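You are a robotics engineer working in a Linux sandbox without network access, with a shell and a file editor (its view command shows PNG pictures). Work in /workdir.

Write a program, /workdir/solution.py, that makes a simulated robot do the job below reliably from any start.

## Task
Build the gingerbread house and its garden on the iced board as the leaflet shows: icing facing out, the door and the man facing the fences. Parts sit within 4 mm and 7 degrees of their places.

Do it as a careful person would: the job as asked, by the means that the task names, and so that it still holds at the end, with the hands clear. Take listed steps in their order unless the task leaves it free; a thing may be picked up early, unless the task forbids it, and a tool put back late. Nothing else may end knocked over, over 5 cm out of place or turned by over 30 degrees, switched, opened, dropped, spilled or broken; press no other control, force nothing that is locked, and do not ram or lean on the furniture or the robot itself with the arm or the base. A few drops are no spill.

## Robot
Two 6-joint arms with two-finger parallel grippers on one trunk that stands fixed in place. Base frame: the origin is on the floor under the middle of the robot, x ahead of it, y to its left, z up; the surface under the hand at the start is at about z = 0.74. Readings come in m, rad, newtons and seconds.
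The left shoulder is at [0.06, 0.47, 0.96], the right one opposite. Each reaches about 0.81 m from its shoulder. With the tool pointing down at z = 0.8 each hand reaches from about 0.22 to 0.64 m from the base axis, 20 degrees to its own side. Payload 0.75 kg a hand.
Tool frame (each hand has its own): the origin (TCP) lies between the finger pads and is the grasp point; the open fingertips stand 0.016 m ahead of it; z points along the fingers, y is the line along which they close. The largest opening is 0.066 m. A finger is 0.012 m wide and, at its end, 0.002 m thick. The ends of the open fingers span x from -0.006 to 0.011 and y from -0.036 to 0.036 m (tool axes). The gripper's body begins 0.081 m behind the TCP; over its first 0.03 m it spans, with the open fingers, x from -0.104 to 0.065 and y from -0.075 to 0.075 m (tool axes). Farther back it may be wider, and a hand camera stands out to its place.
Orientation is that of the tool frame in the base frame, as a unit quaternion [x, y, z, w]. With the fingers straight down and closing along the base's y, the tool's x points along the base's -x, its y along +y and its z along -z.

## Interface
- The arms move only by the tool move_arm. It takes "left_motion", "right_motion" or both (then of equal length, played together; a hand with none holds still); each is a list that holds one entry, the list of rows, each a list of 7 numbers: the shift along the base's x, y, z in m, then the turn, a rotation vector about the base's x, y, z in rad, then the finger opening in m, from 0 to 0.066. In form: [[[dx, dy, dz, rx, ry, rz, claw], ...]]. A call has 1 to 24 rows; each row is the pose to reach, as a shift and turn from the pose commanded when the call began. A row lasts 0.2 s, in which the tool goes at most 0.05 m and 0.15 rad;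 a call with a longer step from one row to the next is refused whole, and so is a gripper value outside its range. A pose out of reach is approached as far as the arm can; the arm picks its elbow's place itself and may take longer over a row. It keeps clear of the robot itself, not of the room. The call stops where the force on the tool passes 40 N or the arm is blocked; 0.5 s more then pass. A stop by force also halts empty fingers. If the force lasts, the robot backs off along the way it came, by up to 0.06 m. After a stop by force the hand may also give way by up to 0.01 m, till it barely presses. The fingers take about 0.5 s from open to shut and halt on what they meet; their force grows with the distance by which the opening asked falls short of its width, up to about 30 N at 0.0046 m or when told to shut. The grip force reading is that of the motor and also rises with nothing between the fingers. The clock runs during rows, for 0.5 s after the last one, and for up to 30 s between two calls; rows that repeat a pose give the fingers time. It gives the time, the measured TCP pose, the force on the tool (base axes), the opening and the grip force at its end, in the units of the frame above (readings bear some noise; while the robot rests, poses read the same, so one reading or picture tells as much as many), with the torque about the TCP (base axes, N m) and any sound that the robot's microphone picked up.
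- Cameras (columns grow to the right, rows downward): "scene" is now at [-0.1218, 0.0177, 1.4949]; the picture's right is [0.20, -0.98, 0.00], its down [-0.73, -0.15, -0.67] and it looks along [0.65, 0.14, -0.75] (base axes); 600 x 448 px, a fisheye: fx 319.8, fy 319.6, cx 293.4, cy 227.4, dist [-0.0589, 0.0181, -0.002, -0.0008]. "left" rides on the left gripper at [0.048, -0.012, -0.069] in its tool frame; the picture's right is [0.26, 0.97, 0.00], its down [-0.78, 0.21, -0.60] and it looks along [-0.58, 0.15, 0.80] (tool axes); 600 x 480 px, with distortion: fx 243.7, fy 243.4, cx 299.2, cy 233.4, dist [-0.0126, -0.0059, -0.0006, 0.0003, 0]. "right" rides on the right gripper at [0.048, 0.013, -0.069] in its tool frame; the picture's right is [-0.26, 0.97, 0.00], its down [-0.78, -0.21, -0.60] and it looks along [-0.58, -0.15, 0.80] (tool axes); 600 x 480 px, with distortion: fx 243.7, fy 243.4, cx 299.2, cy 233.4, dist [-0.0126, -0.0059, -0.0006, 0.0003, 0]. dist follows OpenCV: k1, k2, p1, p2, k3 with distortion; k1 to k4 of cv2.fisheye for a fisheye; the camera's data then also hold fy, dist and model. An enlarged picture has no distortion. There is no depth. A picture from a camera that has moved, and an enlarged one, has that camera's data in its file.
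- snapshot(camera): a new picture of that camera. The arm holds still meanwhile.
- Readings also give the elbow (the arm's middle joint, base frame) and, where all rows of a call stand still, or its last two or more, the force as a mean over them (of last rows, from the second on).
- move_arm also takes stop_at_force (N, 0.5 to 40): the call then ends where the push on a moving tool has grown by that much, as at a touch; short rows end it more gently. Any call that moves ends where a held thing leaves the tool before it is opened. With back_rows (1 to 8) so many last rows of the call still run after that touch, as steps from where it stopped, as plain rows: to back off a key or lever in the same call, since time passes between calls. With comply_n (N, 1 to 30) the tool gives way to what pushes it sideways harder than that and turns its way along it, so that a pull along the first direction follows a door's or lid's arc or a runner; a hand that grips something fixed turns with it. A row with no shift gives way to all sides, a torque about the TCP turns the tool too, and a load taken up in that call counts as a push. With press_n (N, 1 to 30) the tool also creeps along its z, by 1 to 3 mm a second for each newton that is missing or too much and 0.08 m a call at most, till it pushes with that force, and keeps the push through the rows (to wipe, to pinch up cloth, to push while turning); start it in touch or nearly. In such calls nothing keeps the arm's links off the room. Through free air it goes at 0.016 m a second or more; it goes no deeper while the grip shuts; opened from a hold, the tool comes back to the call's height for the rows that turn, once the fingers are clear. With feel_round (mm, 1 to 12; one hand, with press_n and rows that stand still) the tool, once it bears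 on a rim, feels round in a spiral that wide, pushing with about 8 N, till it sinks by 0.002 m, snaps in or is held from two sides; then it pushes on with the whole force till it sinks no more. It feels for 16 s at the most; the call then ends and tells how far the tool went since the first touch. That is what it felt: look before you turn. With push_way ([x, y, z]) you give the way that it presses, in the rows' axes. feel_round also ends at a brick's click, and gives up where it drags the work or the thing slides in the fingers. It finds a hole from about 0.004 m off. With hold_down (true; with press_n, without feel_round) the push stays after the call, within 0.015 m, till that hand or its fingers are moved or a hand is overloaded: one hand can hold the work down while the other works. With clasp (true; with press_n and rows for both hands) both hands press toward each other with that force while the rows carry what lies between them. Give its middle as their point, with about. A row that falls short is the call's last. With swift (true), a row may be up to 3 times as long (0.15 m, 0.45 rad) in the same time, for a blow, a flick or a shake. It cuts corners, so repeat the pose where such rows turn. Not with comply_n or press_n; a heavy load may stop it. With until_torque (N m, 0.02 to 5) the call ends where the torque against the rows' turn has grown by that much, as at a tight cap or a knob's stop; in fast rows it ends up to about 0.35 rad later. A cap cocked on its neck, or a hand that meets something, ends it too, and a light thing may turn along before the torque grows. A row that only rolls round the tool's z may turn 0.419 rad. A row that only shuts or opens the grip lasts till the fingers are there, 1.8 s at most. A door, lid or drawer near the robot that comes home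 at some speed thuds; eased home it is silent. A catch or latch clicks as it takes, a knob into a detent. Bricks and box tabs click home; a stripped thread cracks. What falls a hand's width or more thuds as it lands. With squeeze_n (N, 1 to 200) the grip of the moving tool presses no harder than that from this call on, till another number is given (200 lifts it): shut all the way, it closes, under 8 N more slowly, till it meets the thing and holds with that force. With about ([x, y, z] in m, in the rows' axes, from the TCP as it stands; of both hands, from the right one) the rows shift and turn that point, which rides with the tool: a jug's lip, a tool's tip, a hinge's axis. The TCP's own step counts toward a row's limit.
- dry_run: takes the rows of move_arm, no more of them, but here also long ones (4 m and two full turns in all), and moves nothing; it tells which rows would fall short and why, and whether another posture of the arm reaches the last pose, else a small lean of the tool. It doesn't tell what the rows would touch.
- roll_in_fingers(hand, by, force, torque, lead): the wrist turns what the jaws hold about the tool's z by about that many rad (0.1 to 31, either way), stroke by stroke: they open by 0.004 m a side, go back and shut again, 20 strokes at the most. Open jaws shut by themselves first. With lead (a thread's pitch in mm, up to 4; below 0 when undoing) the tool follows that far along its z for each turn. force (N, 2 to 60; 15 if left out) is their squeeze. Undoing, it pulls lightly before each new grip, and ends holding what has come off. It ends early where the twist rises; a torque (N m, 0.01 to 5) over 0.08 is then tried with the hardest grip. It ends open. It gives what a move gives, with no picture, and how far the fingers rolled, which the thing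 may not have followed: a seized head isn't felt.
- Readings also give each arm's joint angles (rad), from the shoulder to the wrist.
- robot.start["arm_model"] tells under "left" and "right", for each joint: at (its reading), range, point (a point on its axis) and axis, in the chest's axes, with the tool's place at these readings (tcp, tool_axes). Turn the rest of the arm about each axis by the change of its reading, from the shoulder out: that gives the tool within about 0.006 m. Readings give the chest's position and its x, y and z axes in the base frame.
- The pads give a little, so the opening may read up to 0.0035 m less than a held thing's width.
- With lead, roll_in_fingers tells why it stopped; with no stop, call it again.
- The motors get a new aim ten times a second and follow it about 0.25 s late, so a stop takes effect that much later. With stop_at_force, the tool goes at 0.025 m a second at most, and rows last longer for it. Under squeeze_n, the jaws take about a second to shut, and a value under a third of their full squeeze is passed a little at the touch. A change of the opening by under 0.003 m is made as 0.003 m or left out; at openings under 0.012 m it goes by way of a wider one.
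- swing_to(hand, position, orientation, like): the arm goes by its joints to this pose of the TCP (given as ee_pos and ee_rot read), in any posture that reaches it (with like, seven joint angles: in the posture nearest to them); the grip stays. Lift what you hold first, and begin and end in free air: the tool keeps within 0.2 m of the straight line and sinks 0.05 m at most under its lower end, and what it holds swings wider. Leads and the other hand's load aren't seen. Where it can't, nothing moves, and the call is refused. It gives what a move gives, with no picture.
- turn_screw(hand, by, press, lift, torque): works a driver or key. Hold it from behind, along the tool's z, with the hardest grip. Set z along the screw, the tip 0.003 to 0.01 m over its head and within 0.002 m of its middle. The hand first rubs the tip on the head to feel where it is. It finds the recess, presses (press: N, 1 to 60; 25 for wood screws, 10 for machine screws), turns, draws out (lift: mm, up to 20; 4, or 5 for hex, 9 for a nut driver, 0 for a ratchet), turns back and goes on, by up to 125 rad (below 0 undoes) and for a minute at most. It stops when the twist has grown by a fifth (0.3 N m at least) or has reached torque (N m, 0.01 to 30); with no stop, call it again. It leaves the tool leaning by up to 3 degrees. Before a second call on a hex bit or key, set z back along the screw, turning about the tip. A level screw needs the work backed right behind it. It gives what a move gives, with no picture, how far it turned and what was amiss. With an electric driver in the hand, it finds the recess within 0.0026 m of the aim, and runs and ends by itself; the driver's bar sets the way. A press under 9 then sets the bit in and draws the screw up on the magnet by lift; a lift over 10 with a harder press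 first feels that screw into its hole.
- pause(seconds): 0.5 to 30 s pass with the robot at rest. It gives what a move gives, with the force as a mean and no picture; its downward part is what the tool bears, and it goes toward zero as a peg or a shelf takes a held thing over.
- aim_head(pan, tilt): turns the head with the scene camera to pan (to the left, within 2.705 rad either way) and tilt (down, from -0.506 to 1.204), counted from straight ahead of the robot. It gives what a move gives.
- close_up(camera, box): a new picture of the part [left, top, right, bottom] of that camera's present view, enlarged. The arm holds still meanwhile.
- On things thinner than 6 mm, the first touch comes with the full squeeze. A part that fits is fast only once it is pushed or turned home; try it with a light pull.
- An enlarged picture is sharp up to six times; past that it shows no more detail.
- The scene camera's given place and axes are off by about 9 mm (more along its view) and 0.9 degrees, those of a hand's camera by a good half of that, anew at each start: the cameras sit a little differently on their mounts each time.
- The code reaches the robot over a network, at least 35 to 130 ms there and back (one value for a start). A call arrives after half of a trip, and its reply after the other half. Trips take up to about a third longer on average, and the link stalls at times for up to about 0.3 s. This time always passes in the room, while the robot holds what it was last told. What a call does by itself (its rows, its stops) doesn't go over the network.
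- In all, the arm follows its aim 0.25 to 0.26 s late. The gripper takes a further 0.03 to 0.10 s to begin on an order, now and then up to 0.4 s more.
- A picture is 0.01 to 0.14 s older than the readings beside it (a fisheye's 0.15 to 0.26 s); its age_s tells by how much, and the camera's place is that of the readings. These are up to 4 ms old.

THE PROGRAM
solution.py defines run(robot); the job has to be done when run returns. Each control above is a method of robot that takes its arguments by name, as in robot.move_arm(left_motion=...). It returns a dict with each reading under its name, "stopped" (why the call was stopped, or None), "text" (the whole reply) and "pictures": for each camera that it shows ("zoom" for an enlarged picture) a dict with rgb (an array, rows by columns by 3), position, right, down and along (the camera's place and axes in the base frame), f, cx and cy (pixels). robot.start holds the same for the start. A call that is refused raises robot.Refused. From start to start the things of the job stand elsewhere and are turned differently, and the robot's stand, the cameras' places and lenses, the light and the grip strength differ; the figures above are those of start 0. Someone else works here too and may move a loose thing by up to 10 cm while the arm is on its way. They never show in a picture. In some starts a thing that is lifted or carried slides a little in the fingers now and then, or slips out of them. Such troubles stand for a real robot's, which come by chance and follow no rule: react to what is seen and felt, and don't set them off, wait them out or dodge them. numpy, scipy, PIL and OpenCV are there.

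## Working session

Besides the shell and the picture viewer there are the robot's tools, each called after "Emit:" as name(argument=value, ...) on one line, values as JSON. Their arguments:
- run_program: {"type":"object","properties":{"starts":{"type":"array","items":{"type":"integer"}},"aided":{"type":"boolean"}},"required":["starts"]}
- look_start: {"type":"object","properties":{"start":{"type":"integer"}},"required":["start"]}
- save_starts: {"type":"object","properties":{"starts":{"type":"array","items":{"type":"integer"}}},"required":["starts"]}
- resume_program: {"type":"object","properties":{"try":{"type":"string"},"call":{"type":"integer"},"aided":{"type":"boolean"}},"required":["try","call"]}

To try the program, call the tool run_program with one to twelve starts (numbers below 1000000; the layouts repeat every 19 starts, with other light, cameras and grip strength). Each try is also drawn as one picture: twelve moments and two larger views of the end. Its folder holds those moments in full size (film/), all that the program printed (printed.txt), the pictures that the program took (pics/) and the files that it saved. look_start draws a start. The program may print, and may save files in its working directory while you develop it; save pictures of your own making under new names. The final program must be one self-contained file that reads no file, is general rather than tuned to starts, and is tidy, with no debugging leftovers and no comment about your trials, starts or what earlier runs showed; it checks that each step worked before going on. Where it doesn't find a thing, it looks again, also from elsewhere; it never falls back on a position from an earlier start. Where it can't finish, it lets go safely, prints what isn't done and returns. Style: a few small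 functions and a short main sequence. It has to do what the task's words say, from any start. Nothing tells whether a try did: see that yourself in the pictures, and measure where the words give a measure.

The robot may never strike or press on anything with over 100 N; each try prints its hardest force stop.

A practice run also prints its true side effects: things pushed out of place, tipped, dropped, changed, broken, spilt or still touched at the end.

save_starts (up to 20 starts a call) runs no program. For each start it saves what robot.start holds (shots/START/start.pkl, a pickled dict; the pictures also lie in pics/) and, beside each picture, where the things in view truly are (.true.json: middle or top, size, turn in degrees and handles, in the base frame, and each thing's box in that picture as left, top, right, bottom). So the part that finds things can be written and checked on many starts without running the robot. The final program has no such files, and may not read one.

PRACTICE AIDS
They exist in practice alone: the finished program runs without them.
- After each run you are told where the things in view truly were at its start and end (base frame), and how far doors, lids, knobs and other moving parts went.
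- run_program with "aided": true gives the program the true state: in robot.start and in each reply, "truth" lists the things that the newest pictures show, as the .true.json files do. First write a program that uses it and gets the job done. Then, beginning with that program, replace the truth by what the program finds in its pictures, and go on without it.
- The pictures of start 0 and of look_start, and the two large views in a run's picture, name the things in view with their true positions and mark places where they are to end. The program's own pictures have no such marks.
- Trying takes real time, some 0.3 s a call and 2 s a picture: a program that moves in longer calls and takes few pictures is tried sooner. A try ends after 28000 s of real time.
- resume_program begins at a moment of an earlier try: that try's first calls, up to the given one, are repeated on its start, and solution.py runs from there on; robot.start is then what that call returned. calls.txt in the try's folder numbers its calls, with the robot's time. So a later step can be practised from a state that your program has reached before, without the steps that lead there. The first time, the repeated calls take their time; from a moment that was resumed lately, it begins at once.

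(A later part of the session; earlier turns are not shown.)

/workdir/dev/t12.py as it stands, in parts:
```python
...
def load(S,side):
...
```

```bash
cd /workdir/dev; cat models0.py; cat base0.py
```

```text
WALL,CLOTH,PLATE,ICING,DARK,RIBBON=(170,165,155),(88,113,136),(200,203,205),(236,228,214),(45,32,30),(165,35,48)
GREEN,BISCUIT,WOOD,WAFER,PINK,RED,YELLOW,BLACK,BLUE=(45,130,48),(178,104,55),(205,165,108),(200,170,100),(238,175,190),(185,28,35),(220,170,25),(42,42,42),(45,95,180)
D=dict(bz=10,bzr=8,bzr0=0.5,brd=1.5,bx=149.4,by=111.4,rb=0.3,sz=23,wall=5.3,ch=2.5,chz=3,cl=0.7,fl=11,hy=35,hx=55.5,hd=50.5,ix=45.8,iy=40.8,hwall=7,hsz=23,isz=23,ich=2.5,ichz=3,hchz=3,hch=2.5,
 tx=115,ty=60,tw=9,my=-58,mw=14,fx=50,fy=-94,fw=28,gx=112,gy=-40,gr0=13.25,gr1=8,gz=31,
 s1x=-6,s1y=-78,s2x=5,s2y=-86,s3x=-5,s3y=-95,s4x=5,s4y=-104,s5x=4,s5y=-40,sr=4,sh=4)
def socket(D,x,y,a,b,colour,floor,h=''):
    a,b=a+D['cl'],b+D['cl']; top=D[h+'sz']
    prof=[(0,D['bz']),(0,top-D[h+'chz']),(D[h+'ch'],top),(D[h+'wall'],top),(D[h+'wall'],D['bz'])]
    cs=[(1,1),(1,-1),(-1,-1),(-1,1),(1,1)]
    out=[(np.array([(x+i*(a+o),y+j*(b+o),z) for o,z in prof for i,j in pr]),colour) for pr in zip(cs,cs[1:])]
    return out+[(box(x-a,x+a,y-b,y+b,D['bz']-1,D['fl']),floor)]
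def sweet(x,y,z,r,h): return lathe(x,y,[(0.8*r,z),(r,z+0.35*h),(0.75*r,z+0.75*h),(0.3*r,z+h)],12)
def board(D):
    P=[(np.vstack([box(-D['bx']+o,D['bx']-o,-D['by']+o,D['by']-o,0,z) for o,z in((0,D['bz']-D['brd']),(D['brd'],D['bz']))]),PLATE),
       (box(-D['bx']-D['rb'],D['bx']+D['rb'],-108,108,D['bzr0'],D['bzr']),RIBBON),(box(-146,146,-D['by']-D['rb'],D['by']+D['rb'],D['bzr0'],D['bzr']),RIBBON)]
    P+=socket(D,0,D['hy'],D['hx'],D['hd'],ICING,DARK,'h')+socket(D,0,D['my'],D['mw'],4,ICING,DARK)
    P.append((np.vstack([box(-D['ix']+o,D['ix']-o,D['hy']-D['iy']+o,D['hy']+D['iy']-o,D['bz'],z) for o,z in((0,D['isz']-D['ichz']),(D['ich'],D['isz']))]),ICING))
    for s in(1,-1):
        P+=socket(D,s*D['tx'],D['ty'],D['tw'],4,ICING,DARK)+socket(D,s*D['fx'],D['fy'],D['fw'],4,ICING,DARK)
        P.append((lathe(s*D['gx'],D['gy'],[(D['gr0'],D['bz']),(D['gr1'],D['gz'])]),GREEN))
    for k,c in enumerate((RED,GREEN,YELLOW,BLUE,PINK)):
        P.append((sweet(D[f's{k+1}x'],D[f's{k+1}y'],D['bz'],D['sr'],D['sh']),c))
    return P
def table(D): return [(box(150,1050,-800,800,-30,0),CLOTH)]
D.update(bz=12,bzr=10,bzr0=1.5,bx=149.7,by=111.7,sz=24.5,wall=5.5,chz=2.4,cl=0.5,fl=12.5,hx=55,hd=50,ix=46.5,iy=41.5,hsz=26.7,isz=26.9,ichz=2.6,hchz=2.6,gr0=13.8,gz=31,sh=2)
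D.update(Ge=66,Ga=121,Gw=55,Gt=4,pu=47,pb=6.5,pt=4.5,pl=11,pm=6,Gi=50.5,Gie=64,Gia=113,Gi0=17,tr=1.3,dr=13.5,dz=47,d0=16,dR=16,wz=86,wR=8,wr=2,cx=33.5,cz=28,cd=14,cr=3.8,oz=57,oR=18,bz_=25,
 Sw=41,Sh=63,Sx=19,Sz=33,Sa=11,Sb=12.5,
 t0=9,tz0=17,t1=25,t2=11,tz1=40,t3=19,t4=8,tz2=60,t5=13,tz3=84,ti=1.6,
 m0=14,mz0=8,m1=10.5,mz1=35,m2=11,mz2=47,ma=23,maz0=35,maz1=46,ma1=22,mh=58.5,mr=10.5,mb=24,mbd=8.2,
 Fw=28,Fz=32,Ft=42,Fs=18.5,Fs2=28,Fh=1.2,Fx=26,
 Rx=47.5,Ry=66,Rt=8,Rh=46,Ra=7,Rb=5.5,Mr=9.5,Mz=28,Mc=2,Rsx=34,Rsy=10.5,Rsd=21,Rsr=3.3,
 Wbz=10.5,Wsz=22.5,Wch=2.5,Wchz=2.4,Wwall=5.5,Wx=66,Wy=125,W0=-105,W1=-35,W2=35,W3=105,Tx=88,Ty=110,Tt=42,Tty=85,Tf=42,Tfy=-85,Th=62,Thy=0,Thr=7.5,Thz=27.5,
 Lr=11.3,Lb=12,Lbh=2.2,Lc=63.5,Ls=2.3,Cr=6.5,Cl=63,Kx=13,Ky=48,Kz=4,Kv=42,Kt=3,Kh=16,Kh0=10,Kg=8)
def tube(path,r,y=-4):
    out=[]
    for a,b in zip(path,path[1:]):
        a,b=np.array(a,float),np.array(b,float); n=unit(b-a)[::-1]*(1,-1)
        out.append((np.array([(*(p+s*r*n)[:1],y-h*r,(p+s*r*n)[1]) for p in(a,b) for s,h in((1,0),(1,0.5),(0.45,1.1),(-0.45,1.1),(-1,0.5),(-1,0))]),ICING))
    return out
def stud(x,z,r,colour,y=-4): return (np.array([(p[0],y-p[2],p[1]) for p in sweet(x,z,0,r,0.5*r)]),colour)
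def arc(x,z,r,a0,a1,n): return [(x+r*np.cos(a*DEG),z+r*np.sin(a*DEG)) for a in np.linspace(a0,a1,n+1)]
def gable(D):
    t=D['Gt']
    P=[(slab([(-D['Gw'],0),(D['Gw'],0),(D['Gw'],D['Ge']),(0,D['Ga']),(-D['Gw'],D['Ge'])],-t,t),BISCUIT)]
    u=unit([D['Gw'],D['Ge']-D['Ga']]); n=np.array([-u[1],u[0]]); c=np.array([0,D['Ga']])+D['pu']*u
    peg=slab([c+s*w*u+h*n for w,h in((D['pb'],-1),(D['pb'],D['pm']),(D['pt'],D['pl'])) for s in(1,-1)],-t,t)
    P+=[(p,BISCUIT) for p in mirrored(peg)]
    return P+tube([(-D['Gi'],D['Gi0']),(-D['Gi'],D['Gie']),(0,D['Gia']),(D['Gi'],D['Gie']),(D['Gi'],D['Gi0'])],D['tr'])
def door(D):
    P=gable(D)+[(slab([(D['dr'],D['d0']),*arc(0,D['dz'],D['dr'],0,180,8),(-D['dr'],D['d0'])],-4.6,-3.9),RED)]
    P+=tube([(D['dR'],D['Gi0']),*arc(0,D['dz'],D['dR'],0,180,8),(-D['dR'],D['Gi0'])],D['tr'])
    P+=[(p,GREEN) for p,_ in tube(arc(0,D['wz'],D['wR'],0,360,10),D['wr'])]
    return P+[stud(s*D['cx'],D['cz']+k*D['cd'],D['cr'],c) for s in(1,-1) for k,c in enumerate((YELLOW,GREEN,PINK))]
def window(D):
    P=gable(D)+tube(arc(0,D['oz'],D['oR'],0,360,16),D['tr'])+tube([(-D['oR'],D['oz']),(D['oR'],D['oz'])],1.1)+tube([(0,D['oz']-D['oR']),(0,D['oz']+D['oR'])],1.1)
    return P+[stud(0,D['oz'],3.6,YELLOW)]+[stud(x,D['bz_'],D['cr'],BLUE) for x in(-30,-10,10,30)]
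def side(D):
    P=[(box(-D['Sw'],D['Sw'],-4,4,0,D['Sh']),BISCUIT)]
    for x in(-D['Sx'],D['Sx']):
        a,b,z=D['Sa'],D['Sb'],D['Sz']
        P+=[(box(x-a,x+a,-4.3,-3.9,z-b,z+b),YELLOW)]
        for k in(-1,0,1): P+=tube([(x-a,z+k*b),(x+a,z+k*b)],1.0)+tube([(x+k*a,z-b),(x+k*a,z+b)],1.0)
    return P
def sym(o): return [(s*x,z) for x,z in o for s in(1,-1)]
def tree(D):
    tiers=[[(D['t1'],D['tz0']),(D['t2'],D['tz1'])],[(D['t3'],D['tz1']),(D['t4'],D['tz2'])],[(D['t5'],D['tz2']),(0.3,D['tz3'])]]
    P=[(slab(sym([(D['t0'],0),(D['t0'],D['tz0'])])),BISCUIT)]+[(slab(sym(t)),BISCUIT) for t in tiers]
    P+=[(slab(sym([(max(x-D['ti'],0.1),z-(x<1)*3) for x,z in t]),-4.3,-3.9),(50,125,50)) for t in tiers]
    return P+[stud(x,z,2.3,c,-4.3) for x,z,c in((-1,65,RED),(5,46,PINK),(-7,29,YELLOW),(11,24,RED))]
def man(D):
    P=[(slab(sym([(D['m0'],0),(D['m0'],D['mz0']),(D['m1'],D['mz1'])])),BISCUIT),(slab(sym([(D['m1'],D['mz1']),(D['ma1'],D['maz0']),(D['ma'],D['maz1']),(D['m2'],D['mz2']),(4,D['mz2']+2)])),BISCUIT),(slab(circle(0,D['mh'],D['mr'])),BISCUIT)]
    return P+[stud(0,D['mb']+k*D['mbd'],2.5,c) for k,c in enumerate((RED,GREEN,RED))]+[stud(x,D['mh']+2.3,1.6,ICING) for x in(-4,4)]+tube(arc(0,D['mh']-1,5.5,205,335,3),1.0)
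def fence(D):
    w=D['Fw']; P=[(box(-w,w,-4,4,0,D['Fz']),WAFER)]
    P+=[(slab([(x-w/4,D['Fz']),(x+w/4,D['Fz']),(x,D['Ft'])]),WAFER) for x in np.array([-3,-1,1,3])*w/4]
    return P+[(box(-D['Fx'],D['Fx'],-4.2,4.2,z-D['Fh'],z+D['Fh']),(80,45,25)) for z in(D['Fs'],D['Fs2'])]
def roof(D):
    x,y,t,h,a,b=(D[k] for k in('Rx','Ry','Rt','Rh','Ra','Rb'))
    P=[(p,BISCUIT) for p in mirrored(box(a,x,-y,y,0,t))+[box(-a,a,y0,y1,0,t) for y0,y1 in((-y,-h-b),(b-h,h-b),(h+b,y))]]
    P+=[(lathe(0,0,[(D['Mr'],t),(D['Mr'],D['Mz']-D['Mc']),(D['Mr']-D['Mc'],D['Mz'])]),PINK)]
    return P+[(sweet(s*D['Rsx'],s*(2.5-k)*D['Rsd'],t,D['Rsr'],2),(YELLOW,GREEN,RED)[k%3]) for s in(1,-1) for k in range(6)]
def wsock(D,x,y,a): return socket(dict(cl=D['cl'],bz=D['Wbz'],sz=D['Wsz'],ch=D['Wch'],chz=D['Wchz'],wall=D['Wwall'],fl=D['Wbz']+0.5),x,y,a,4,WOOD,(110,80,50))
def wstand(D): return [(box(-D['Wx'],D['Wx'],-D['Wy'],D['Wy'],0,D['Wbz']),WOOD)]+[p for k,a in enumerate((41,41,55,55)) for p in wsock(D,0,D[f'W{k}'],a)]
def tstand(D):
    P=[(box(-D['Tx'],D['Tx'],-D['Ty'],D['Ty'],0,D['Wbz']),WOOD)]+wsock(D,0,0,14)
    for s in(1,-1): P+=wsock(D,s*D['Tt'],D['Tty'],9)+wsock(D,s*D['Tf'],D['Tfy'],28)+[(lathe(s*D['Th'],D['Thy'],[(D['Thr'],D['Wbz']),(D['Thr'],D['Thz'])]),WOOD)]
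    return P
def lolly(D,c):
    r=D['Lr']
    return [(lathe(0,0,[(r*np.cos(a),D['Lc']+r*np.sin(a)) for a in np.linspace(-80,80,9)*DEG],16),c),(lathe(0,0,[(D['Lb'],D['Lc']-D['Lbh']),(D['Lb'],D['Lc']+D['Lbh'])],16),c),(lathe(0,0,[(0.5*D['Ls'],0),(D['Ls'],1.8),(D['Ls'],D['Lc'])],12),ICING)]
def candy(D): return [(lathe(0,0,[(D['Cr'],-D['Cl']),(D['Cr'],D['Cl'])]),(215,208,200))]
def rest(D):
    return [(box(-D['Kx'],D['Kx'],-D['Ky'],D['Ky'],0,D['Kz']),WOOD)]+[(p,WOOD) for y in(-D['Kv'],D['Kv']) for p in mirrored(slab([(0,0),(D['Kx'],0),(D['Kx'],D['Kh']),(D['Kg'],D['Kh']),(0,D['Kh0'])],y-D['Kt'],y+D['Kt']))]
KINDS=dict(table=table,board=board,door=door,window=window,side=side,tree=tree,man=man,fence=fence,roof=roof,wstand=wstand,tstand=tstand,red=lambda D:lolly(D,RED),yellow=lambda D:lolly(D,YELLOW),candy=candy,rest=rest)
import pickle, time
import numpy as np
import cv2
from scipy.spatial.transform import Rotation

def rot(v): return cv2.Rodrigues(np.asarray(v,float))[0]
def rotvec(R): return Rotation.from_matrix(R).as_rotvec()
def unit(v): v=np.asarray(v,float); return v/np.linalg.norm(v)
def pose(p=(0,0,0),R=np.eye(3)):
    T=np.eye(4); T[:3,:3]=R; T[:3,3]=p; return T
def inv(T): return pose(-T[:3,:3].T@T[:3,3],T[:3,:3].T)
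def frame(z,y):
    z=unit(z); y=unit(np.array(y,float)-z*np.dot(y,z)); return np.column_stack([np.cross(y,z),y,z])
def Rz(a): return rot([0,0,a])
def Ry(a): return rot([0,a,0])
def Rx(a): return rot([a,0,0])
UP,FORE,HAND=0.30594,0.3,0.1997
def fk(side,q):
    s=1 if side=='left' else -1
    R=Rz(-s*q[0])@Ry(q[1])
    e=np.array([0.06,0.47*s,0.96])+R@[0.06,0,0.3]
    R=R@Ry(q[2]); w=e+R@[0,0,FORE]
    R=R@Rz(-s*q[3])@Ry(q[4])@Rz(-s*q[5])@Rz(0)
    return pose(w+R[:,2]*HAND,R)
def ik(side,T):
    s=1 if side=='left' else -1
    w=T[:3,3]-T[:3,2]*HAND-[0.06,0.47*s,0.96]
    a=np.arctan2(w[1],w[0]); d=np.linalg.norm(w)
    c=(d*d-UP*UP-FORE*FORE)/(2*UP*FORE)
    if abs(c)>1: return None
    b=np.arccos(c); off=np.arctan2(0.06,0.3)
    up=np.arctan2(np.hypot(w[0],w[1]),w[2])-np.arctan2(FORE*np.sin(b),UP+FORE*np.cos(b))
    q1,q2=up-off,b+off
    M=(Rz(a)@Ry(q1+q2)).T@T[:3,:3]
    return np.array([-s*a,q1,q2,-s*np.arctan2(M[1,2],M[0,2]),np.arccos(np.clip(M[2,2],-1,1)),-s*np.arctan2(M[2,1],-M[2,0])])

class Bot:
    def __init__(s,robot):
        s.r=robot; s.o=robot.start; s.log=[]; s.claw={'left':0.066,'right':0.066}; s.t0=time.time()
    def T(s,side): return pose(s.o[side+'_ee_pos'],Rotation.from_quat(s.o[side+'_ee_rot']).as_matrix())
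    def q(s,side): return np.delete(np.array(s.o[side+'_joint angles']),2)
    def call(s,side,Ts,**kw):
        A=s.T(side)
        for i in range(0,len(Ts),24):
            rows=[[*(T[:3,3]-A[:3,3]),*rotvec(T[:3,:3]@A[:3,:3].T),s.claw[side]] for T in Ts[i:i+24]]
            s.o=s.r.move_arm(**{side+'_motion':[[[float(x) for x in r] for r in rows]]},**kw)
            A=Ts[i:i+24][-1]
            if s.o['stopped']: print('STOP',s.o['stopped']); break
    def line(s,side,T,step=0.04,**kw):
        A=s.T(side); r=rotvec(T[:3,:3]@A[:3,:3].T); d=T[:3,3]-A[:3,3]
        n=int(max(np.linalg.norm(d)/step,np.linalg.norm(r)/0.13))+1
        s.call(side,[pose(A[:3,3]+d*k/n,rot(r*k/n)@A[:3,:3]) for k in range(1,n+1)],**kw)
    def joints(s,side,T):
        q1=ik(side,T); assert q1 is not None,T
        q0=ik(side,s.T(side))
        if q0 is None: q0=s.q(side)
        Ts=[fk(side,q0+(q1-q0)*k/200) for k in range(201)]
        out=[];A=Ts[0]
        for a,b in zip(Ts,Ts[1:]):
            if np.linalg.norm(b[:3,3]-A[:3,3])>0.045 or np.linalg.norm(rotvec(b[:3,:3]@A[:3,:3].T))>0.135: out.append(a);A=a
        s.call(side,out+[Ts[-1]])
    def grip(s,side,w,**kw):
        s.claw[side]=w; s.call(side,[s.T(side)]*2,**kw)
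    def keep(s,tag,o,cam):
        p=o['pictures'].get('zoom') or o['pictures'][cam]
        d={k:v for k,v in s.o.items() if k not in('pictures','text','arm_model','truth')}
        s.log.append(dict(tag=tag,cam=cam,pic=p,read=d,truth=o.get('truth')))
    def zoom(s,cam,box,tag=''):
        o=s.r.close_up(camera=cam,box=[int(x) for x in box]); s.keep(tag,o,cam); return o['pictures']['zoom']
    def snap(s,cam,tag=''):
        o=s.r.snapshot(camera=cam); s.keep(tag,o,cam); return o['pictures'][cam]
    def save(s): pickle.dump(s.log,open('log.pkl','wb'))
CAM={'left':(np.array([0.048,-0.012,-0.069]),np.array([0.26,0.97,0]),np.array([-0.58,0.15,0.80])),'right':(np.array([0.048,0.013,-0.069]),np.array([-0.26,0.97,0]),np.array([-0.58,-0.15,0.80]))}
def cam_T(side):
    p,r,a=CAM[side]; a=unit(a); r=unit(r-a*(a@r)); return pose(p,np.column_stack([r,np.cross(a,r),a]))
def project(p,P):
    d=np.atleast_2d(P)-p['position']; c=np.column_stack([d@p['right'],d@p['down'],d@p['along']])
    K=np.array([[p['f'],0,p['cx']],[0,p.get('fy',p['f']),p['cy']],[0,0,1]])
    if p.get('model')=='fisheye': return cv2.fisheye.projectPoints(c.reshape(-1,1,3),np.zeros(3),np.zeros(3),K,np.array(p['dist']))[0].reshape(-1,2)
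    return cv2.projectPoints(c.reshape(-1,1,3),np.zeros(3),np.zeros(3),K,np.array(p.get('dist',np.zeros(5))))[0].reshape(-1,2)
def view_pose(side,target,az,el,dist,up=0.42):
    """tool pose whose camera sees target from azimuth az (direction of view), el below horizontal"""
    v=np.array([np.cos(az)*np.cos(el),np.sin(az)*np.cos(el),-np.sin(el)])
    y=np.array([-np.sin(az),np.cos(az),0])
    z=rot(y*(0.63-up))@v
    R=frame(z,y)
    return pose(np.array(target)-v*dist-R@CAM[side][0],R)
def handpic(b,side):
    T=b.T(side)@cam_T(side); p=dict(b.r.start['pictures'][side]); p.update(position=T[:3,3],right=T[:3,0],down=T[:3,1],along=T[:3,2]); return p
def zoom_at(b,side,P,h,tag):
    u,v=project(handpic(b,side),P)[0]; u=np.clip(u,h,600-h); v=np.clip(v,h,480-h)
    return b.zoom(side,[u-h,v-h,u+h,v+h],tag)
```

```bash
cd /workdir/dev; cat e2.py t7.py t8.py t10.py t14.py t17.py devlib.py show.py; timeout 100 python3 -c "
import pickle
D=pickle.load(open('ba5.pkl','rb'))[0]
print({k:round(float(v),1) for k,v in D.items()})
F=pickle.load(open('fing.pkl','rb'))
print(type(F), F[0] if isinstance(F,(tuple,list)) else '')
"
```

```text
def run(robot):
    b=Bot(robot); rng=np.random.default_rng(int(abs(robot.start['left_ee_pos'][0])*1e4))
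    calls=[]
    raw=robot.move_arm
    class Rec:
        start=robot.start
        def __getattr__(s,k): return getattr(robot,k)
        def move_arm(s,**kw):
            o=raw(**kw); calls.append((kw,{k:v for k,v in o.items() if k not in('pictures','truth')},len(b.log))); return o
    b.r=Rec()
    D=frame([0,0,-1],[0,1,0])
    park={'left':pose([0.22,0.62,1.08],D),'right':pose([0.22,-0.62,1.08],D)}
    for s in park: b.line(s,park[s])
    b.o=robot.aim_head(pan=0.0,tilt=0.87)
    sp=b.snap('scene','scene')
    th={}
    for t in b.log[-1]['truth']: th.setdefault(t['name'],[]).append(np.array(t['centre']))
    def sz(P,h,tag):
        u,v=project(sp,P)[0]; b.zoom('scene',[u-h,v-h,u+h,v+h],tag)
    B=th['iced board'][0]
    sz(B,62,'s_board')
    for side,sg in(('left',1),('right',-1)):
        P=np.array([0.27,-0.03*sg,1.17])
        for k,a in enumerate((0,45,90,135,-135,-90,-45) if side=='left' else (45,135)):
            T=pose(P,frame([0,-sg,0],[1,0,0])@Rz(np.radians(a)))
            b.joints(side,T)
            sz(b.T(side)[:3,3]+[0,0.035*sg,0],50,'finger'); sz(b.T(side)[:3,3]+[0,0.11*sg,0],110,'body')
        b.joints(side,pose([0.45,0.05*sg,1.1],frame([0.3,-sg,0],[1,0,0])@Rz(0)))
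        for w in(0.066,0.04,0.02,0.008):
            b.grip(side,w); b.grip(side,w); b.zoom(side,[0,0,600,480],'own'); b.zoom(side,[150,170,450,410],'own2')
        b.grip(side,0.066)
        n=0
        while n<22:
            tilt=rng.uniform(0,50)*np.pi/180; az=-sg*np.pi/2+sg*rng.uniform(-0.3,1.7)
            z=np.array([np.sin(tilt)*np.cos(az),np.sin(tilt)*np.sin(az),-np.cos(tilt)])
            R=frame(z,[-np.sin(az),np.cos(az),0])@Rz(rng.uniform(-3,3))
            T=pose(B+[rng.uniform(-.12,.1),rng.uniform(-.12,.12),rng.uniform(.12,.2)],R)
            q=ik(side,T)
            if q is None or q[2]<0.45 or max(abs(q[3]),abs(q[5]))>2.9 or not 0.25<q[4]<2.05: continue
            C=T@cam_T(side); d=inv(C)@np.r_[B,1]
            if abs(d[0]/d[2])>0.5 or not -0.6<d[1]/d[2]<0.2: continue
            if (T@[-0.104,0,-0.081,1])[2]<0.9 or (T@[0.065,0,-0.081,1])[2]<0.9: continue
            n+=1
            b.joints(side,T); zoom_at(b,side,B,170,'pose')
            for k in range(3):
                s=rng.choice([0.3,1,2.5])
                rows=[[*(rng.normal(size=3)*0.003*s),*(rng.normal(size=3)*0.015*s),0.066]]*int(rng.choice([1,3]))
                b.o=b.r.move_arm(**{side+'_motion':[[[float(x) for x in r] for r in rows]]})
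                if k==1:
                    b.o=b.r.move_arm(**{side+'_motion':[[[0,0,0,0,0,0,0.066]]*3]})
                zoom_at(b,side,B,170,'small')
        b.joints(side,park[side])
    b.save(); pickle.dump((calls,{k:v for k,v in robot.start.items() if k!='pictures'}),open('calls.pkl','wb'))
exec(open('/workdir/dev/ba.py').read()); exec(open('/workdir/dev/models0.py').read())
F=dict(x0=2.5,zt=16,w0=5,i0=0,o0=1.8,z1=-36,w1=22,v1=17,i1=5.1,o1=25.6,w2=26,o2=27,sk=1.6)
def finger(F,g):
    out=[]
    for s in(1,-1):
        st=[(F['zt'],F['w0'],F['w0'],F['i0'],F['o0']),(F['z1'],F['w1'],F['v1'],F['i1'],F['o1'])]
        out.append((np.array([(F['x0']+F['sk']*(z-16)/52+k*w,s*(g/2+y),z) for z,wi,wo,yi,yo in st for w,y in((wi,yi),(wo,yo)) for k in(1,-1)]),BLACK))
        st=[(F['z1'],F['w1'],F['v1'],F['i1'],F['o1']),(-48,F['w2'],F['w2'],F['i1']+1.1,F['o2']),(-55,F['w2'],F['w2'],F['i1']+1.8,F['o2']),(-60,20,20,7.9,F['o2'])]
        out.append((np.array([(F['x0']+F['sk']*(z-16)/52+k*w,s*(g/2+y),z) for z,wi,wo,yi,yo in st for w,y in((wi,yi),(wo,yo)) for k in(1,-1)]),BLACK))
    return out
def Tool(l,side): return pose(l['read'][side+'_ee_pos'],Rotation.from_quat(l['read'][side+'_ee_rot']).as_matrix())
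kinds={'table':lambda D:[(box(0,1,0,1,-900,-899),CLOTH)]}
b=BA(F,kinds); items=[]
for S in(4,8,12,13):
    L=pickle.load(open(f'/workdir/runs/006_start{S}/log.pkl','rb'))
    for i,l in enumerate(L):
        if l['tag'] in('own','own2','finger'):
            side='left' if i<100 else 'right'; g=l['read'][side+'_finger_gap']*1000
            if S==4 and l['tag']=='own': print(g)
            if g<30: continue
            k=f'k{round(g,1)}'; kinds[k]=lambda D,g=round(g,1):finger(D,g)
            items.append((S,i,l,side,k))
b.rebuild()
class B2(BA):
    def view(s,P):
        T=s.cams[P['cam']]['T']
        th={n:(s.S[P['kind']],s.objs[n]['T']) for n in P['names']}
        for n in P['names']: s.objs[n]['kind']=P['kind']
        return View(P['p'],T,th,s.lens[P['lens']])
b.__class__=B2
for S,i,l,side,k in items:
    key=(S,side) if l['tag']!='finger' else (S,i)
    T=inv(Tool(l,side))@camT(l['pic'])
    name=f'finger{key}'
    new=key not in b.cams
    if new:
        b.obj(name,k,np.eye(4),cov(1e-3,1e-3)); b.cam(key,T,cov(4,0.7) if l['tag']!='finger' else cov(50,6))
    b.pic(l['pic'],key,l['cam'],[name]); b.pics[-1]['kind']=k
    if new:
        C=cov(4,0.7) if l['tag']!='finger' else carry(inv(T),cov(8,3))
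        b.lock(b.pics[-1],name,C)
b.step([],8,4)
for r,w in((8,4),(8,4),(8,3),(6,3),(5,2),(4,1.5),(4,1),(3,0.8),(3,0.8)): 
    import io,contextlib
    f=io.StringIO()
    with contextlib.redirect_stdout(f): b.step([k for k in F if k not in('x0','zt')],r,w,verbose=True,lens_sig=0.003)
print(f.getvalue())
for k,c in b.cams.items():
    if isinstance(k[1],str): 
        x=twist_of(c['T']@inv(c['T0'])); print(k,(c['T'][:3,3]-c['T0'][:3,3])*1000,x[3:]/DEG)
pickle.dump((F,{k:c['T'] for k,c in b.cams.items()}),open('fing.pkl','wb'))
sheet([draw(b.view(P),P['names']) for P in [b.pics[i] for i in(0,1,3,7,8,11,12,14,17)]],'/workdir/pics/m.png',3,1.0)
exec(open('/workdir/dev/devlib.py').read()); exec(open('/workdir/dev/models0.py').read())
import json
D.update(pickle.load(open('ba5.pkl','rb'))[0]); SOL={k:Solid(f(D)) for k,f in KINDS.items()}
exec(open('t7.py').read().split('\n',1)[1].split('def Tool')[0]); F,mounts=pickle.load(open('fing.pkl','rb'))
FING=Solid(finger(F,66))
def Tool(l,side): return pose(l['read'][side+'_ee_pos'],Rotation.from_quat(l['read'][side+'_ee_rot']).as_matrix())
out={}
for S in map(int,sys.argv[1:]):
    L=pickle.load(open(f'/workdir/runs/006_start{S}/log.pkl','rb'))
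    B=[t for t in L[0]['truth'] if t['name']=='iced board'][0]['centre']
    TB=pose([B[0],B[1],TABLE],rot(-Z*np.pi/2)); res=[]
    for i,l in enumerate(L):
        if l['tag'] in('pose','small'):
            side=l['cam']; R=Tool(l,side)
            if l['tag']=='pose': E=np.eye(4); C=cov(9,2.5)
            else: C=cov(2,0.7)
            H=R@E; T=H@mounts[S,side]
            v=View(l['pic'],T,{'table':(SOL['table'],pose([0,0,TABLE])),'board':(SOL['board'],TB),'fingers':(FING,H)}); v.balance()
            x,I,sh,n=fit(v,'board',TB,carry(inv(TB)@H,C))
            G=TB@inv(v.things['board'][1]); T=G@T;H=G@H
            v=View(l['pic'],T,{'table':(SOL['table'],pose([0,0,TABLE])),'board':(SOL['board'],TB),'fingers':(FING,H)}); v.balance()
            x,I,sh,n=fit(v,'board',TB,carry(inv(TB)@H,cov(1,.3)))
            G=TB@inv(v.things['board'][1]); H=G@H
            E=inv(R)@H
            res.append(dict(i=i,tag=l['tag'],side=side,R=R,H=H,q=np.delete(l['read'][side+'_joint angles'],2),share=sh,n=n,I=I,TB=TB,mount=mounts[S,side]))
    pickle.dump(res,open(f'arm{S}.pkl','wb'))
    print(S,np.array([r['share'] for r in res]).round(2)[::4])
from base0 import *
from scipy.optimize import least_squares
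np.set_printoptions(precision=2,suppress=True,linewidth=200)
def chain(side,q,L=(0,0,0)):
    s=1 if side=='left' else -1
    p0=np.array([0.06,0.47*s,0.96]); R0=Rz(-s*q[0]); R1=R0@Ry(q[1]); e=p0+R1@[0.06+L[2],0,0.3+L[0]]
    R2=R1@Ry(q[2]); w=e+R2@[0,0,FORE+L[1]]; R3=R2@Rz(-s*q[3]); R4=R3@Ry(q[4]); R5=R4@Rz(-s*q[5])
    T=pose(w+R5[:,2]*HAND,R5)
    ax=np.array([[0,0,-s],R0[:,1],R1[:,1],-s*R2[:,2],R3[:,1],-s*R4[:,2]]); pt=np.array([p0,p0,e,w,w,w])
    ms=[(0.79,p0+R1@[0.02,0,0.2],2),(0.32,e+R2@[0,0,0.105],3),(0.41,e+R2@[0,0,0.25],4),(0.115,w+R4@[0,0,0.047],5),(0.75,w+R5@[-0.012,0,0.10],6)]
    tau=np.array([sum(ax[j]@np.cross(c-pt[j],[0,0,-9.81*m]) for m,c,n in ms if j<n) for j in range(6)])
    return T,tau
def tw(T): return np.r_[T[:3,3],rotvec(T[:3,:3])]
def nd(x): return pose(x[:3],rot(x[3:]))
groups=dict(off=6,flex=6,link=3,base=6,tool=6,gain=6,sgn=6,dirn=6)
prior=dict(off=[.1]*6,flex=[.05]*6,link=[.003]*3,base=[.003]*3+[.01]*3,tool=[.003]*3+[.01]*3,gain=[.02]*6,sgn=[.01]*6,dirn=[.01]*6)
def fitit(rs,use,show=True):
    side=rs[0]['side']
    prev=np.zeros(6); d=np.zeros(6)
    for r in rs:
        r['qq']=ik(side,r['R']); r['tau']=chain(side,r['qq'])[1]; m=r['qq']-prev; d=np.where(abs(m)>0.01,np.sign(m),d); prev=r['qq']; r['d']=d
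    def unpack(x):
        P={k:np.zeros(n) for k,n in groups.items()}; i=0
        for k in use: P[k]=x[i:i+groups[k]]; i+=groups[k]
        return P
    def errs(x):
        P=unpack(x); out=[]
        for r in rs:
            q=r['qq']; T,_=chain(side,q+P['off']+P['flex']*r['tau']+P['gain']*(q-[.9,.5,1.4,0,1,0])+P['sgn']*np.tanh(r['tau']/0.02)+P['dirn']*r['d'],P['link'])
            T=pose([.45,0,.8])@nd(P['base'])@pose([-.45,0,-.8])@T@nd(P['tool']); out.append(np.r_[r['H'][:3,3]-T[:3,3],rotvec(r['H'][:3,:3]@T[:3,:3].T)])
        return np.array(out)
    pr=np.concatenate([prior[k] for k in use])
    sol=least_squares(lambda x:np.r_[(errs(x)/[.0005,.0005,.0005,.002,.002,.002]).ravel()/2,x/pr],np.zeros(len(pr)),x_scale=pr,max_nfev=6)
    e=errs(sol.x)*[1e3,1e3,1e3,57.3,57.3,57.3]; P=unpack(sol.x)
    print(side[0],use,e.std(0))
    if show: print('   ',' '.join(f"{k}={P[k]*(1e3 if k=='link' else np.array([1e3]*3+[57.3]*3) if k in('base','tool') else 57.3)}" for k in use))
    return e
if __name__=='__main__':
  import sys
  for S in sys.argv[1:]:
    res=pickle.load(open(f'arm{S}.pkl','rb'))
    for side in('left','right'):
        rs=[r for r in res if r['side']==side][::2]
        for use in (['off'],['off','tool'],['off','tool','flex'],['off','tool','flex','link','base'],['off','tool','flex','dirn']): fitit(rs,use,len(use)>2)
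from t10 import *
def jac(side,q):
    T=fk(side,q); return np.array([np.r_[(fk(side,q+d)[:3,3]-T[:3,3]),rotvec(fk(side,q+d)[:3,:3]@T[:3,:3].T)]/1e-5 for d in np.eye(6)*1e-5]).T
ser=[]; diffs=[]
for S,side,end in((13,'left',999),(4,'left',999),(8,'left',999),(8,'right',999),(12,'right',999),(13,'right',250),(4,'right',190),(12,'left',51)):
    calls,st=pickle.load(open(f'/workdir/runs/006_start{S}/calls.pkl','rb'))
    M=lambda o:pose(o[side+'_ee_pos'],Rotation.from_quat(o[side+'_ee_rot']).as_matrix())
    C=M(st); pre=[]; k=0
    for kw,o,n in calls[:end]:
        if side+'_motion' in kw:
            rows=np.array(kw[side+'_motion'][0]); Cs=[pose(C[:3,3]+r[:3],rot(r[3:6])@C[:3,:3]) for r in rows]; C=Cs[-1]; k+=1
            qs=[q for q in (ik(side,c) for c in Cs[-6:]) if q is not None]
            qm=np.delete(o[side+'_joint angles'],2); diffs.append(np.r_[M(o)[:3,3]-fk(side,qm)[:3,3],np.array(o['chest position'])-[0,0,.96]])
            if k<(22 if side=='left' else 14) or not qs: continue
            J=jac(side,qs[-1]); B=np.eye(6); B[3:,3:]=C[:3,:3]
            pre.append((np.array(qs),qm,np.linalg.inv(J)@B,chain(side,qm)[1],J,qm[4]>0.45 and qm[2]>0.7 and len(rows)<24,len(rows)))
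    ser.append(pre)
diffs=np.array(diffs)*1e3; print(diffs.mean(0),diffs.std(0),np.corrcoef(diffs.T)[:3,3:])
def sim(x):
    w,sag,wl=x[:6],x[6:12],x[12:18]; out=[]
    for k,pre in enumerate(ser):
        q=pre[0][1]; off=x[18+6*k:24+6*k]
        for qs,qm,JB,tau,J,ok,n in pre:
            ww=w+wl*np.abs(tau); q0=q
            for c in qs:
                c=c+JB@off+sag*tau; q=np.clip(q,c-ww,c+ww)
            if ok: out.append(np.r_[qm-q,J@(qm-q),c-qm,qm-q0,ww,n])
            q=qm
    return np.array(out)
sc=np.r_[[.01]*6,[.01]*6,[.001]*6,([.008]*3+[.02]*3)*len(ser)]
x0=np.r_[np.radians([.13,.35,.3,.2,.2,.2,0,.15,.1,.6,.35,.1,0,.06,.02,0,0,0]),[0,0,.008,0,-.015,0]*len(ser)]
sol=least_squares(lambda x:np.r_[(sim(x)[:,6:12]/([.0007]*3+[.002]*3)).ravel(),(x-x0)/sc],x0,x_scale=sc,loss='soft_l1',max_nfev=15)
x=sol.x; e=sim(x)
print('w',x[:6]*57.3,'sag',x[6:12]*57.3,'wl',x[12:18]*57.3); print(x[18:].reshape(-1,6)*([1e3]*3+[57.3]*3))
print(e[:,:6].std(0)*57.3,e[:,6:9].std(0)*1e3,e[:,9:12].std(0)*57.3)
im=np.full((800,1500,3),255,np.uint8)
for j in range(6):
    ox,oy=250+500*(j%3),200+400*(j//3); cv2.line(im,(ox-240,oy),(ox+240,oy),(0,0,0)); cv2.line(im,(ox,oy-190),(ox,oy+190),(0,0,0))
    for v in(-1,-.5,.5,1): cv2.line(im,(ox-240,oy+int(v*140)),(ox+240,oy+int(v*140)),(200,200,200)); cv2.line(im,(ox+int(v*200),oy-190),(ox+int(v*200),oy+190),(200,200,200))
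    for r in e: cv2.circle(im,(ox+int(np.clip(r[18+j]*57.3*100,-235,235)),oy-int(r[12+j]*57.3*140)),2,(255,0,0) if r[-1]==3 else (0,0,255) if r[-1]==1 else (0,160,0),-1)
cv2.imwrite('/workdir/pics/m.png',im)
from t10 import *
def camT(p):
    U,_,V=np.linalg.svd(np.column_stack([p['right'],p['down'],p['along']])); return pose(p['position'],U@V)
sets=[]
for S in(4,8,12,13):
    res=pickle.load(open(f'arm{S}.pkl','rb')); L=pickle.load(open(f'/workdir/runs/006_start{S}/log.pkl','rb'))
    for side in('left','right'):
        rs=[r for r in res if r['side']==side and r['q'][2]>0.4 and r['q'][4]>0.3]
        Ms=[inv(r['R'])@camT(L[r['i']]['pic']) for r in rs]
        M=pose(np.mean([m[:3,3] for m in Ms],0),Rotation.from_matrix([m[:3,:3] for m in Ms]).mean().as_matrix())
        if S==4: print(side,M[:3,3]*1e3,M[:3,0]*1e4,M[:3,2]*1e4,np.std([m[:3,3] for m in Ms],0)*1e3)
        for r in rs:
            r['qs']=dict(pose=ik(side,r['R']),joint=r['q'],cam=ik(side,camT(L[r['i']]['pic'])@inv(M))); r['qs']['mix']=(r['qs']['pose']+r['q'])/2
        sets.append((side,rs))
print(L[30]['pic']['position'],L[30]['pic']['right'])
def model(side,q,x):
    tau=chain(side,q)[1]
    T,_=chain(side,q+x[:6]+x[6:12]*tau,x[12:15]); return pose([.45,0,.8])@nd(x[15:21])@pose([-.45,0,-.8])@T@nd(x[21:27])
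names=['off']*6+['flex']*6+['link']*3+['base']*6+['tool']*6
sc=np.r_[[57.3]*12,[1e3]*6,[57.3]*3,[1e3]*3,[57.3]*3]
def run(src,own,shared):
    own=np.array(own)/sc+1e-9; shared=np.array(shared)/sc+1e-9; xs=np.zeros((8,27)); c=np.zeros(27)
    W=1/np.array([.0004]*3+[.002]*3)/2
    for it in range(3):
        H=np.diag(1/np.r_[np.tile(own,8),shared]**2); g=-np.diag(H)*np.r_[xs.ravel(),c]; E=[]
        for k,(side,rs) in enumerate(sets):
            sg=np.ones(27)
            if side=='right': sg[[16,18,20,22,24,26]]=-1
            x=xs[k]+c*sg
            for r in rs[::2]:
                f=lambda x:(lambda T:np.r_[r['H'][:3,3]-T[:3,3],rotvec(r['H'][:3,:3]@T[:3,:3].T)])(model(side,r['qs'][src],x))
                e=f(x); E.append(e)
                if 'J' not in r or (it==1 and 'J2' not in r): r['J']=np.array([(e-f(x+d))/1e-6 for d in np.eye(27)*1e-6]).T; r.update({'J2':1} if it else {})
                J=np.zeros((6,27*9)); J[:,27*k:27*k+27]=r['J']; J[:,-27:]=r['J']*sg
                H+=(J.T*W**2)@J; g+=(J.T*W**2)@e
        d=np.linalg.solve(H,g); xs+=d[:-27].reshape(8,27); c+=d[-27:]
    print(src,np.std(E,0)*([1e3]*3+[57.3]*3)); return xs*sc,c*sc
full=[1.5,.7,.7,3,2,4]+[0,.03,.1,.3,.3,1]+[.5,.5,.2]+[3,3,3,.3,.3,.4]+[.3]*3+[.1]*3
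sh=[0]*6+[0,.1,.2,.5,.5,2]+[1,1,1]+[2,2,2,.2,.2,.2]+[1]*3+[.3]*3
for src in('pose','joint','cam','mix'): xs,c=run(src,full,sh)
print(xs,c)
lean=[1.5,.7,.7,3,2,4]+[0]*6+[0]*3+[3,3,3,.3,.3,.4]+[0]*6
xs,c=run('mix',lean,sh); print(c)
xs,c=run('mix',lean,[0]*6+[0,.1,.2,.5,.5,2]+[0]*3+[2,2,2,.2,.2,.2]+[1]*3+[.3]*3); print(xs[:,:6],xs[:,15:21],c)
xs,c=run('mix',lean,[0]*15+[2,2,2,.2,.2,.2]+[1]*3+[.3]*3); print(c)
import pickle,time,sys
for f in('p1_geo.py','p2_solid.py','p4_eye.py'): exec(open('/workdir/dev/'+f).read())
from show import sheet
np.set_printoptions(precision=3,suppress=True,linewidth=170)
def camT(p):
    U,_,V=np.linalg.svd(np.column_stack([p['right'],p['down'],p['along']])); return pose(p['position'],U@V)
def cov(t,r,l=1e-5): return np.diag(np.r_[np.broadcast_to(t,3)*MM,np.broadcast_to(r,3)*DEG,l]**2)
def carry(A,C):
    M=np.eye(7); M[:6,:6]=adjoint(A); return M@C@M.T
def draw(view,names,im=None,lens=0):
    im=np.ascontiguousarray(view.image.astype(np.uint8)) if im is None else im
    for n in names:
        pts,nr,sd=view.marks(n,view.things[n][1],900)
        if len(pts)==0: continue
        px,_=view.motion(pts,view.things[n][1])
        o,w=edge_offsets(view,px,nr,sd,3)
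        ok=((np.abs(o)<1.3)&(w>0.15)).any(1)
        for p,k in zip(px,ok): cv2.circle(im,(int(p[0]*16),int(p[1]*16)),14,(0,255,0) if k else (255,0,255),-1,cv2.LINE_AA,4)
    return im
import sys,pickle,numpy as np,cv2
def sheet(ims,out,cols=3,scale=1.0,labels=None):
    h=max(i.shape[0] for i in ims); w=max(i.shape[1] for i in ims); rows=(len(ims)+cols-1)//cols
    W=np.zeros((h*rows,w*cols,3),np.uint8)
    for k,im in enumerate(ims):
        im=np.ascontiguousarray(im[...,::-1])
        if labels: cv2.putText(im,str(labels[k]),(4,16),0,0.55,(0,255,255),1,cv2.LINE_AA)
        W[k//cols*h:k//cols*h+im.shape[0],k%cols*w:k%cols*w+im.shape[1]]=im
    if scale!=1: W=cv2.resize(W,None,fx=scale,fy=scale,interpolation=cv2.INTER_AREA if scale<1 else cv2.INTER_CUBIC)
    cv2.imwrite(out,W)
if __name__=='__main__':
    L=pickle.load(open(sys.argv[1],'rb')); idx=[int(x) for x in sys.argv[4:]]
    sheet([L[i]['pic']['rgb'] for i in idx],'/workdir/pics/m.png',int(sys.argv[2]),float(sys.argv[3]),[f"{i} {L[i]['tag']} {L[i]['cam']}" for i in idx])
{'bz': 11.6, 'bzr': 9.5, 'bzr0': -0.3, 'brd': 1.5, 'bx': 149.8, 'by': 111.8, 'rb': 0.3, 'sz': 24.4, 'wall': 5.5, 'ch': 2.5, 'chz': 2.3, 'cl': 0.5, 'fl': 12.5, 'hy': 35.0, 'hx': 55.0, 'hd': 50.0, 'ix': 46.6, 'iy': 41.6, 'hwall': 7.0, 'hsz': 26.5, 'isz': 26.7, 'ich': 2.5, 'ichz': 2.6, 'hchz': 2.6, 'hch': 2.5, 'tx': 115.0, 'ty': 60.0, 'tw': 9.0, 'my': -58.0, 'mw': 14.0, 'fx': 50.0, 'fy': -94.0, 'fw': 28.0, 'gx': 112.0, 'gy': -40.0, 'gr0': 13.6, 'gr1': 7.9, 'gz': 30.6, 's1x': -6.0, 's1y': -78.0, 's2x': 5.1, 's2y': -86.1, 's3x': -5.0, 's3y': -95.0, 's4x': 5.0, 's4y': -104.0, 's5x': 4.0, 's5y': -40.0, 'sr': 4.1, 'sh': 2.5, 'Ge': 65.2, 'Ga': 120.1, 'Gw': 55.0, 'Gt': 4.1, 'pu': 48.0, 'pb': 6.4, 'pt': 4.8, 'pl': 11.7, 'pm': 8.0, 'Gi': 50.3, 'Gie': 63.9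, 'Gia': 113.2, 'Gi0': 17.7, 'tr': 1.3, 'dr': 15.2, 'dz': 48.0, 'd0': 17.1, 'dR': 16.2, 'wz': 86.3, 'wR': 8.0, 'wr': 1.8, 'cx': 33.0, 'cz': 28.5, 'cd': 14.1, 'cr': 3.9, 'oz': 58.1, 'oR': 18.1, 'bz_': 26.4, 'Sw': 41.0, 'Sh': 62.3, 'Sx': 19.1, 'Sz': 34.6, 'Sa': 11.0, 'Sb': 12.1, 't0': 9.0, 'tz0': 17.5, 't1': 23.9, 't2': 11.2, 'tz1': 39.8, 't3': 18.6, 't4': 7.5, 'tz2': 60.2, 't5': 12.7, 'tz3': 85.6, 'ti': 1.1, 'm0': 14.0, 'mz0': 8.0, 'm1': 11.0, 'mz1': 34.8, 'm2': 11.0, 'mz2': 46.3, 'ma': 23.0, 'maz0': 34.4, 'maz1': 44.2, 'ma1': 21.8, 'mh': 57.8, 'mr': 10.7, 'mb': 24.3, 'mbd': 8.1, 'Fw': 28.0, 'Fz': 29.7, 'Ft': 41.5, 'Fs': 18.9, 'Fs2': 28.2, 'Fh': 1.9, 'Fx': 26.4, 'Rx': 47.5, 'Ry': 66.0, 'Rt': 7.1, 'Rh': 46.1, 'Ra': 7.8, 'Rb': 4.9, 'Mr': 10.9, 'Mz': 25.8, 'Mc': -0.0, 'Rsx': 31.0, 'Rsy': 0.0, 'Rsd': 20.6, 'Rsr': 3.5, 'Wbz': 9.5, 'Wsz': 21.2, 'Wch': 2.5, 'Wchz': 8.3, 'Wwall': 6.5, 'Wx': 66.0, 'Wy': 125.0, 'W0': -104.9, 'W1': -34.8, 'W2': 35.0, 'W3': 105.4, 'Tx': 88.0, 'Ty': 110.0, 'Tt': 42.1, 'Tty': 85.6, 'Tf': 42.2, 'Tfy': -85.0, 'Th': 64.3, 'Thy': 0.4, 'Thr': 8.9, 'Thz': 25.9, 'Lr': 11.4, 'Lb': 12.3, 'Lbh': 2.2, 'Lc': 63.4, 'Ls': 2.2, 'Cr': 6.5, 'Cl': 63.0, 'Kx': 16.0, 'Ky': 51.4, 'Kz': 4.0, 'Kv': 44.9, 'Kt': 4.2, 'Kh': 13.0, 'Kh0': 10.0, 'Kg': 6.6}
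<class 'tuple'> {'x0': 2.5, 'zt': 16, 'w0': np.float64(5.00733985263927), 'i0': np.float64(-0.1362813381078065), 'o0': np.float64(1.4211809762809462), 'z1': np.float64(-33.928761197769035), 'w1': np.float64(19.541886894543975), 'v1': np.float64(18.71519477123595), 'i1': np.float64(5.109858583919843), 'o1': np.float64(24.052239415245648), 'w2': np.float64(22.99727446017185), 'o2': np.float64(27.054711760305707), 'sk': np.float64(4.301523660980577)}
```

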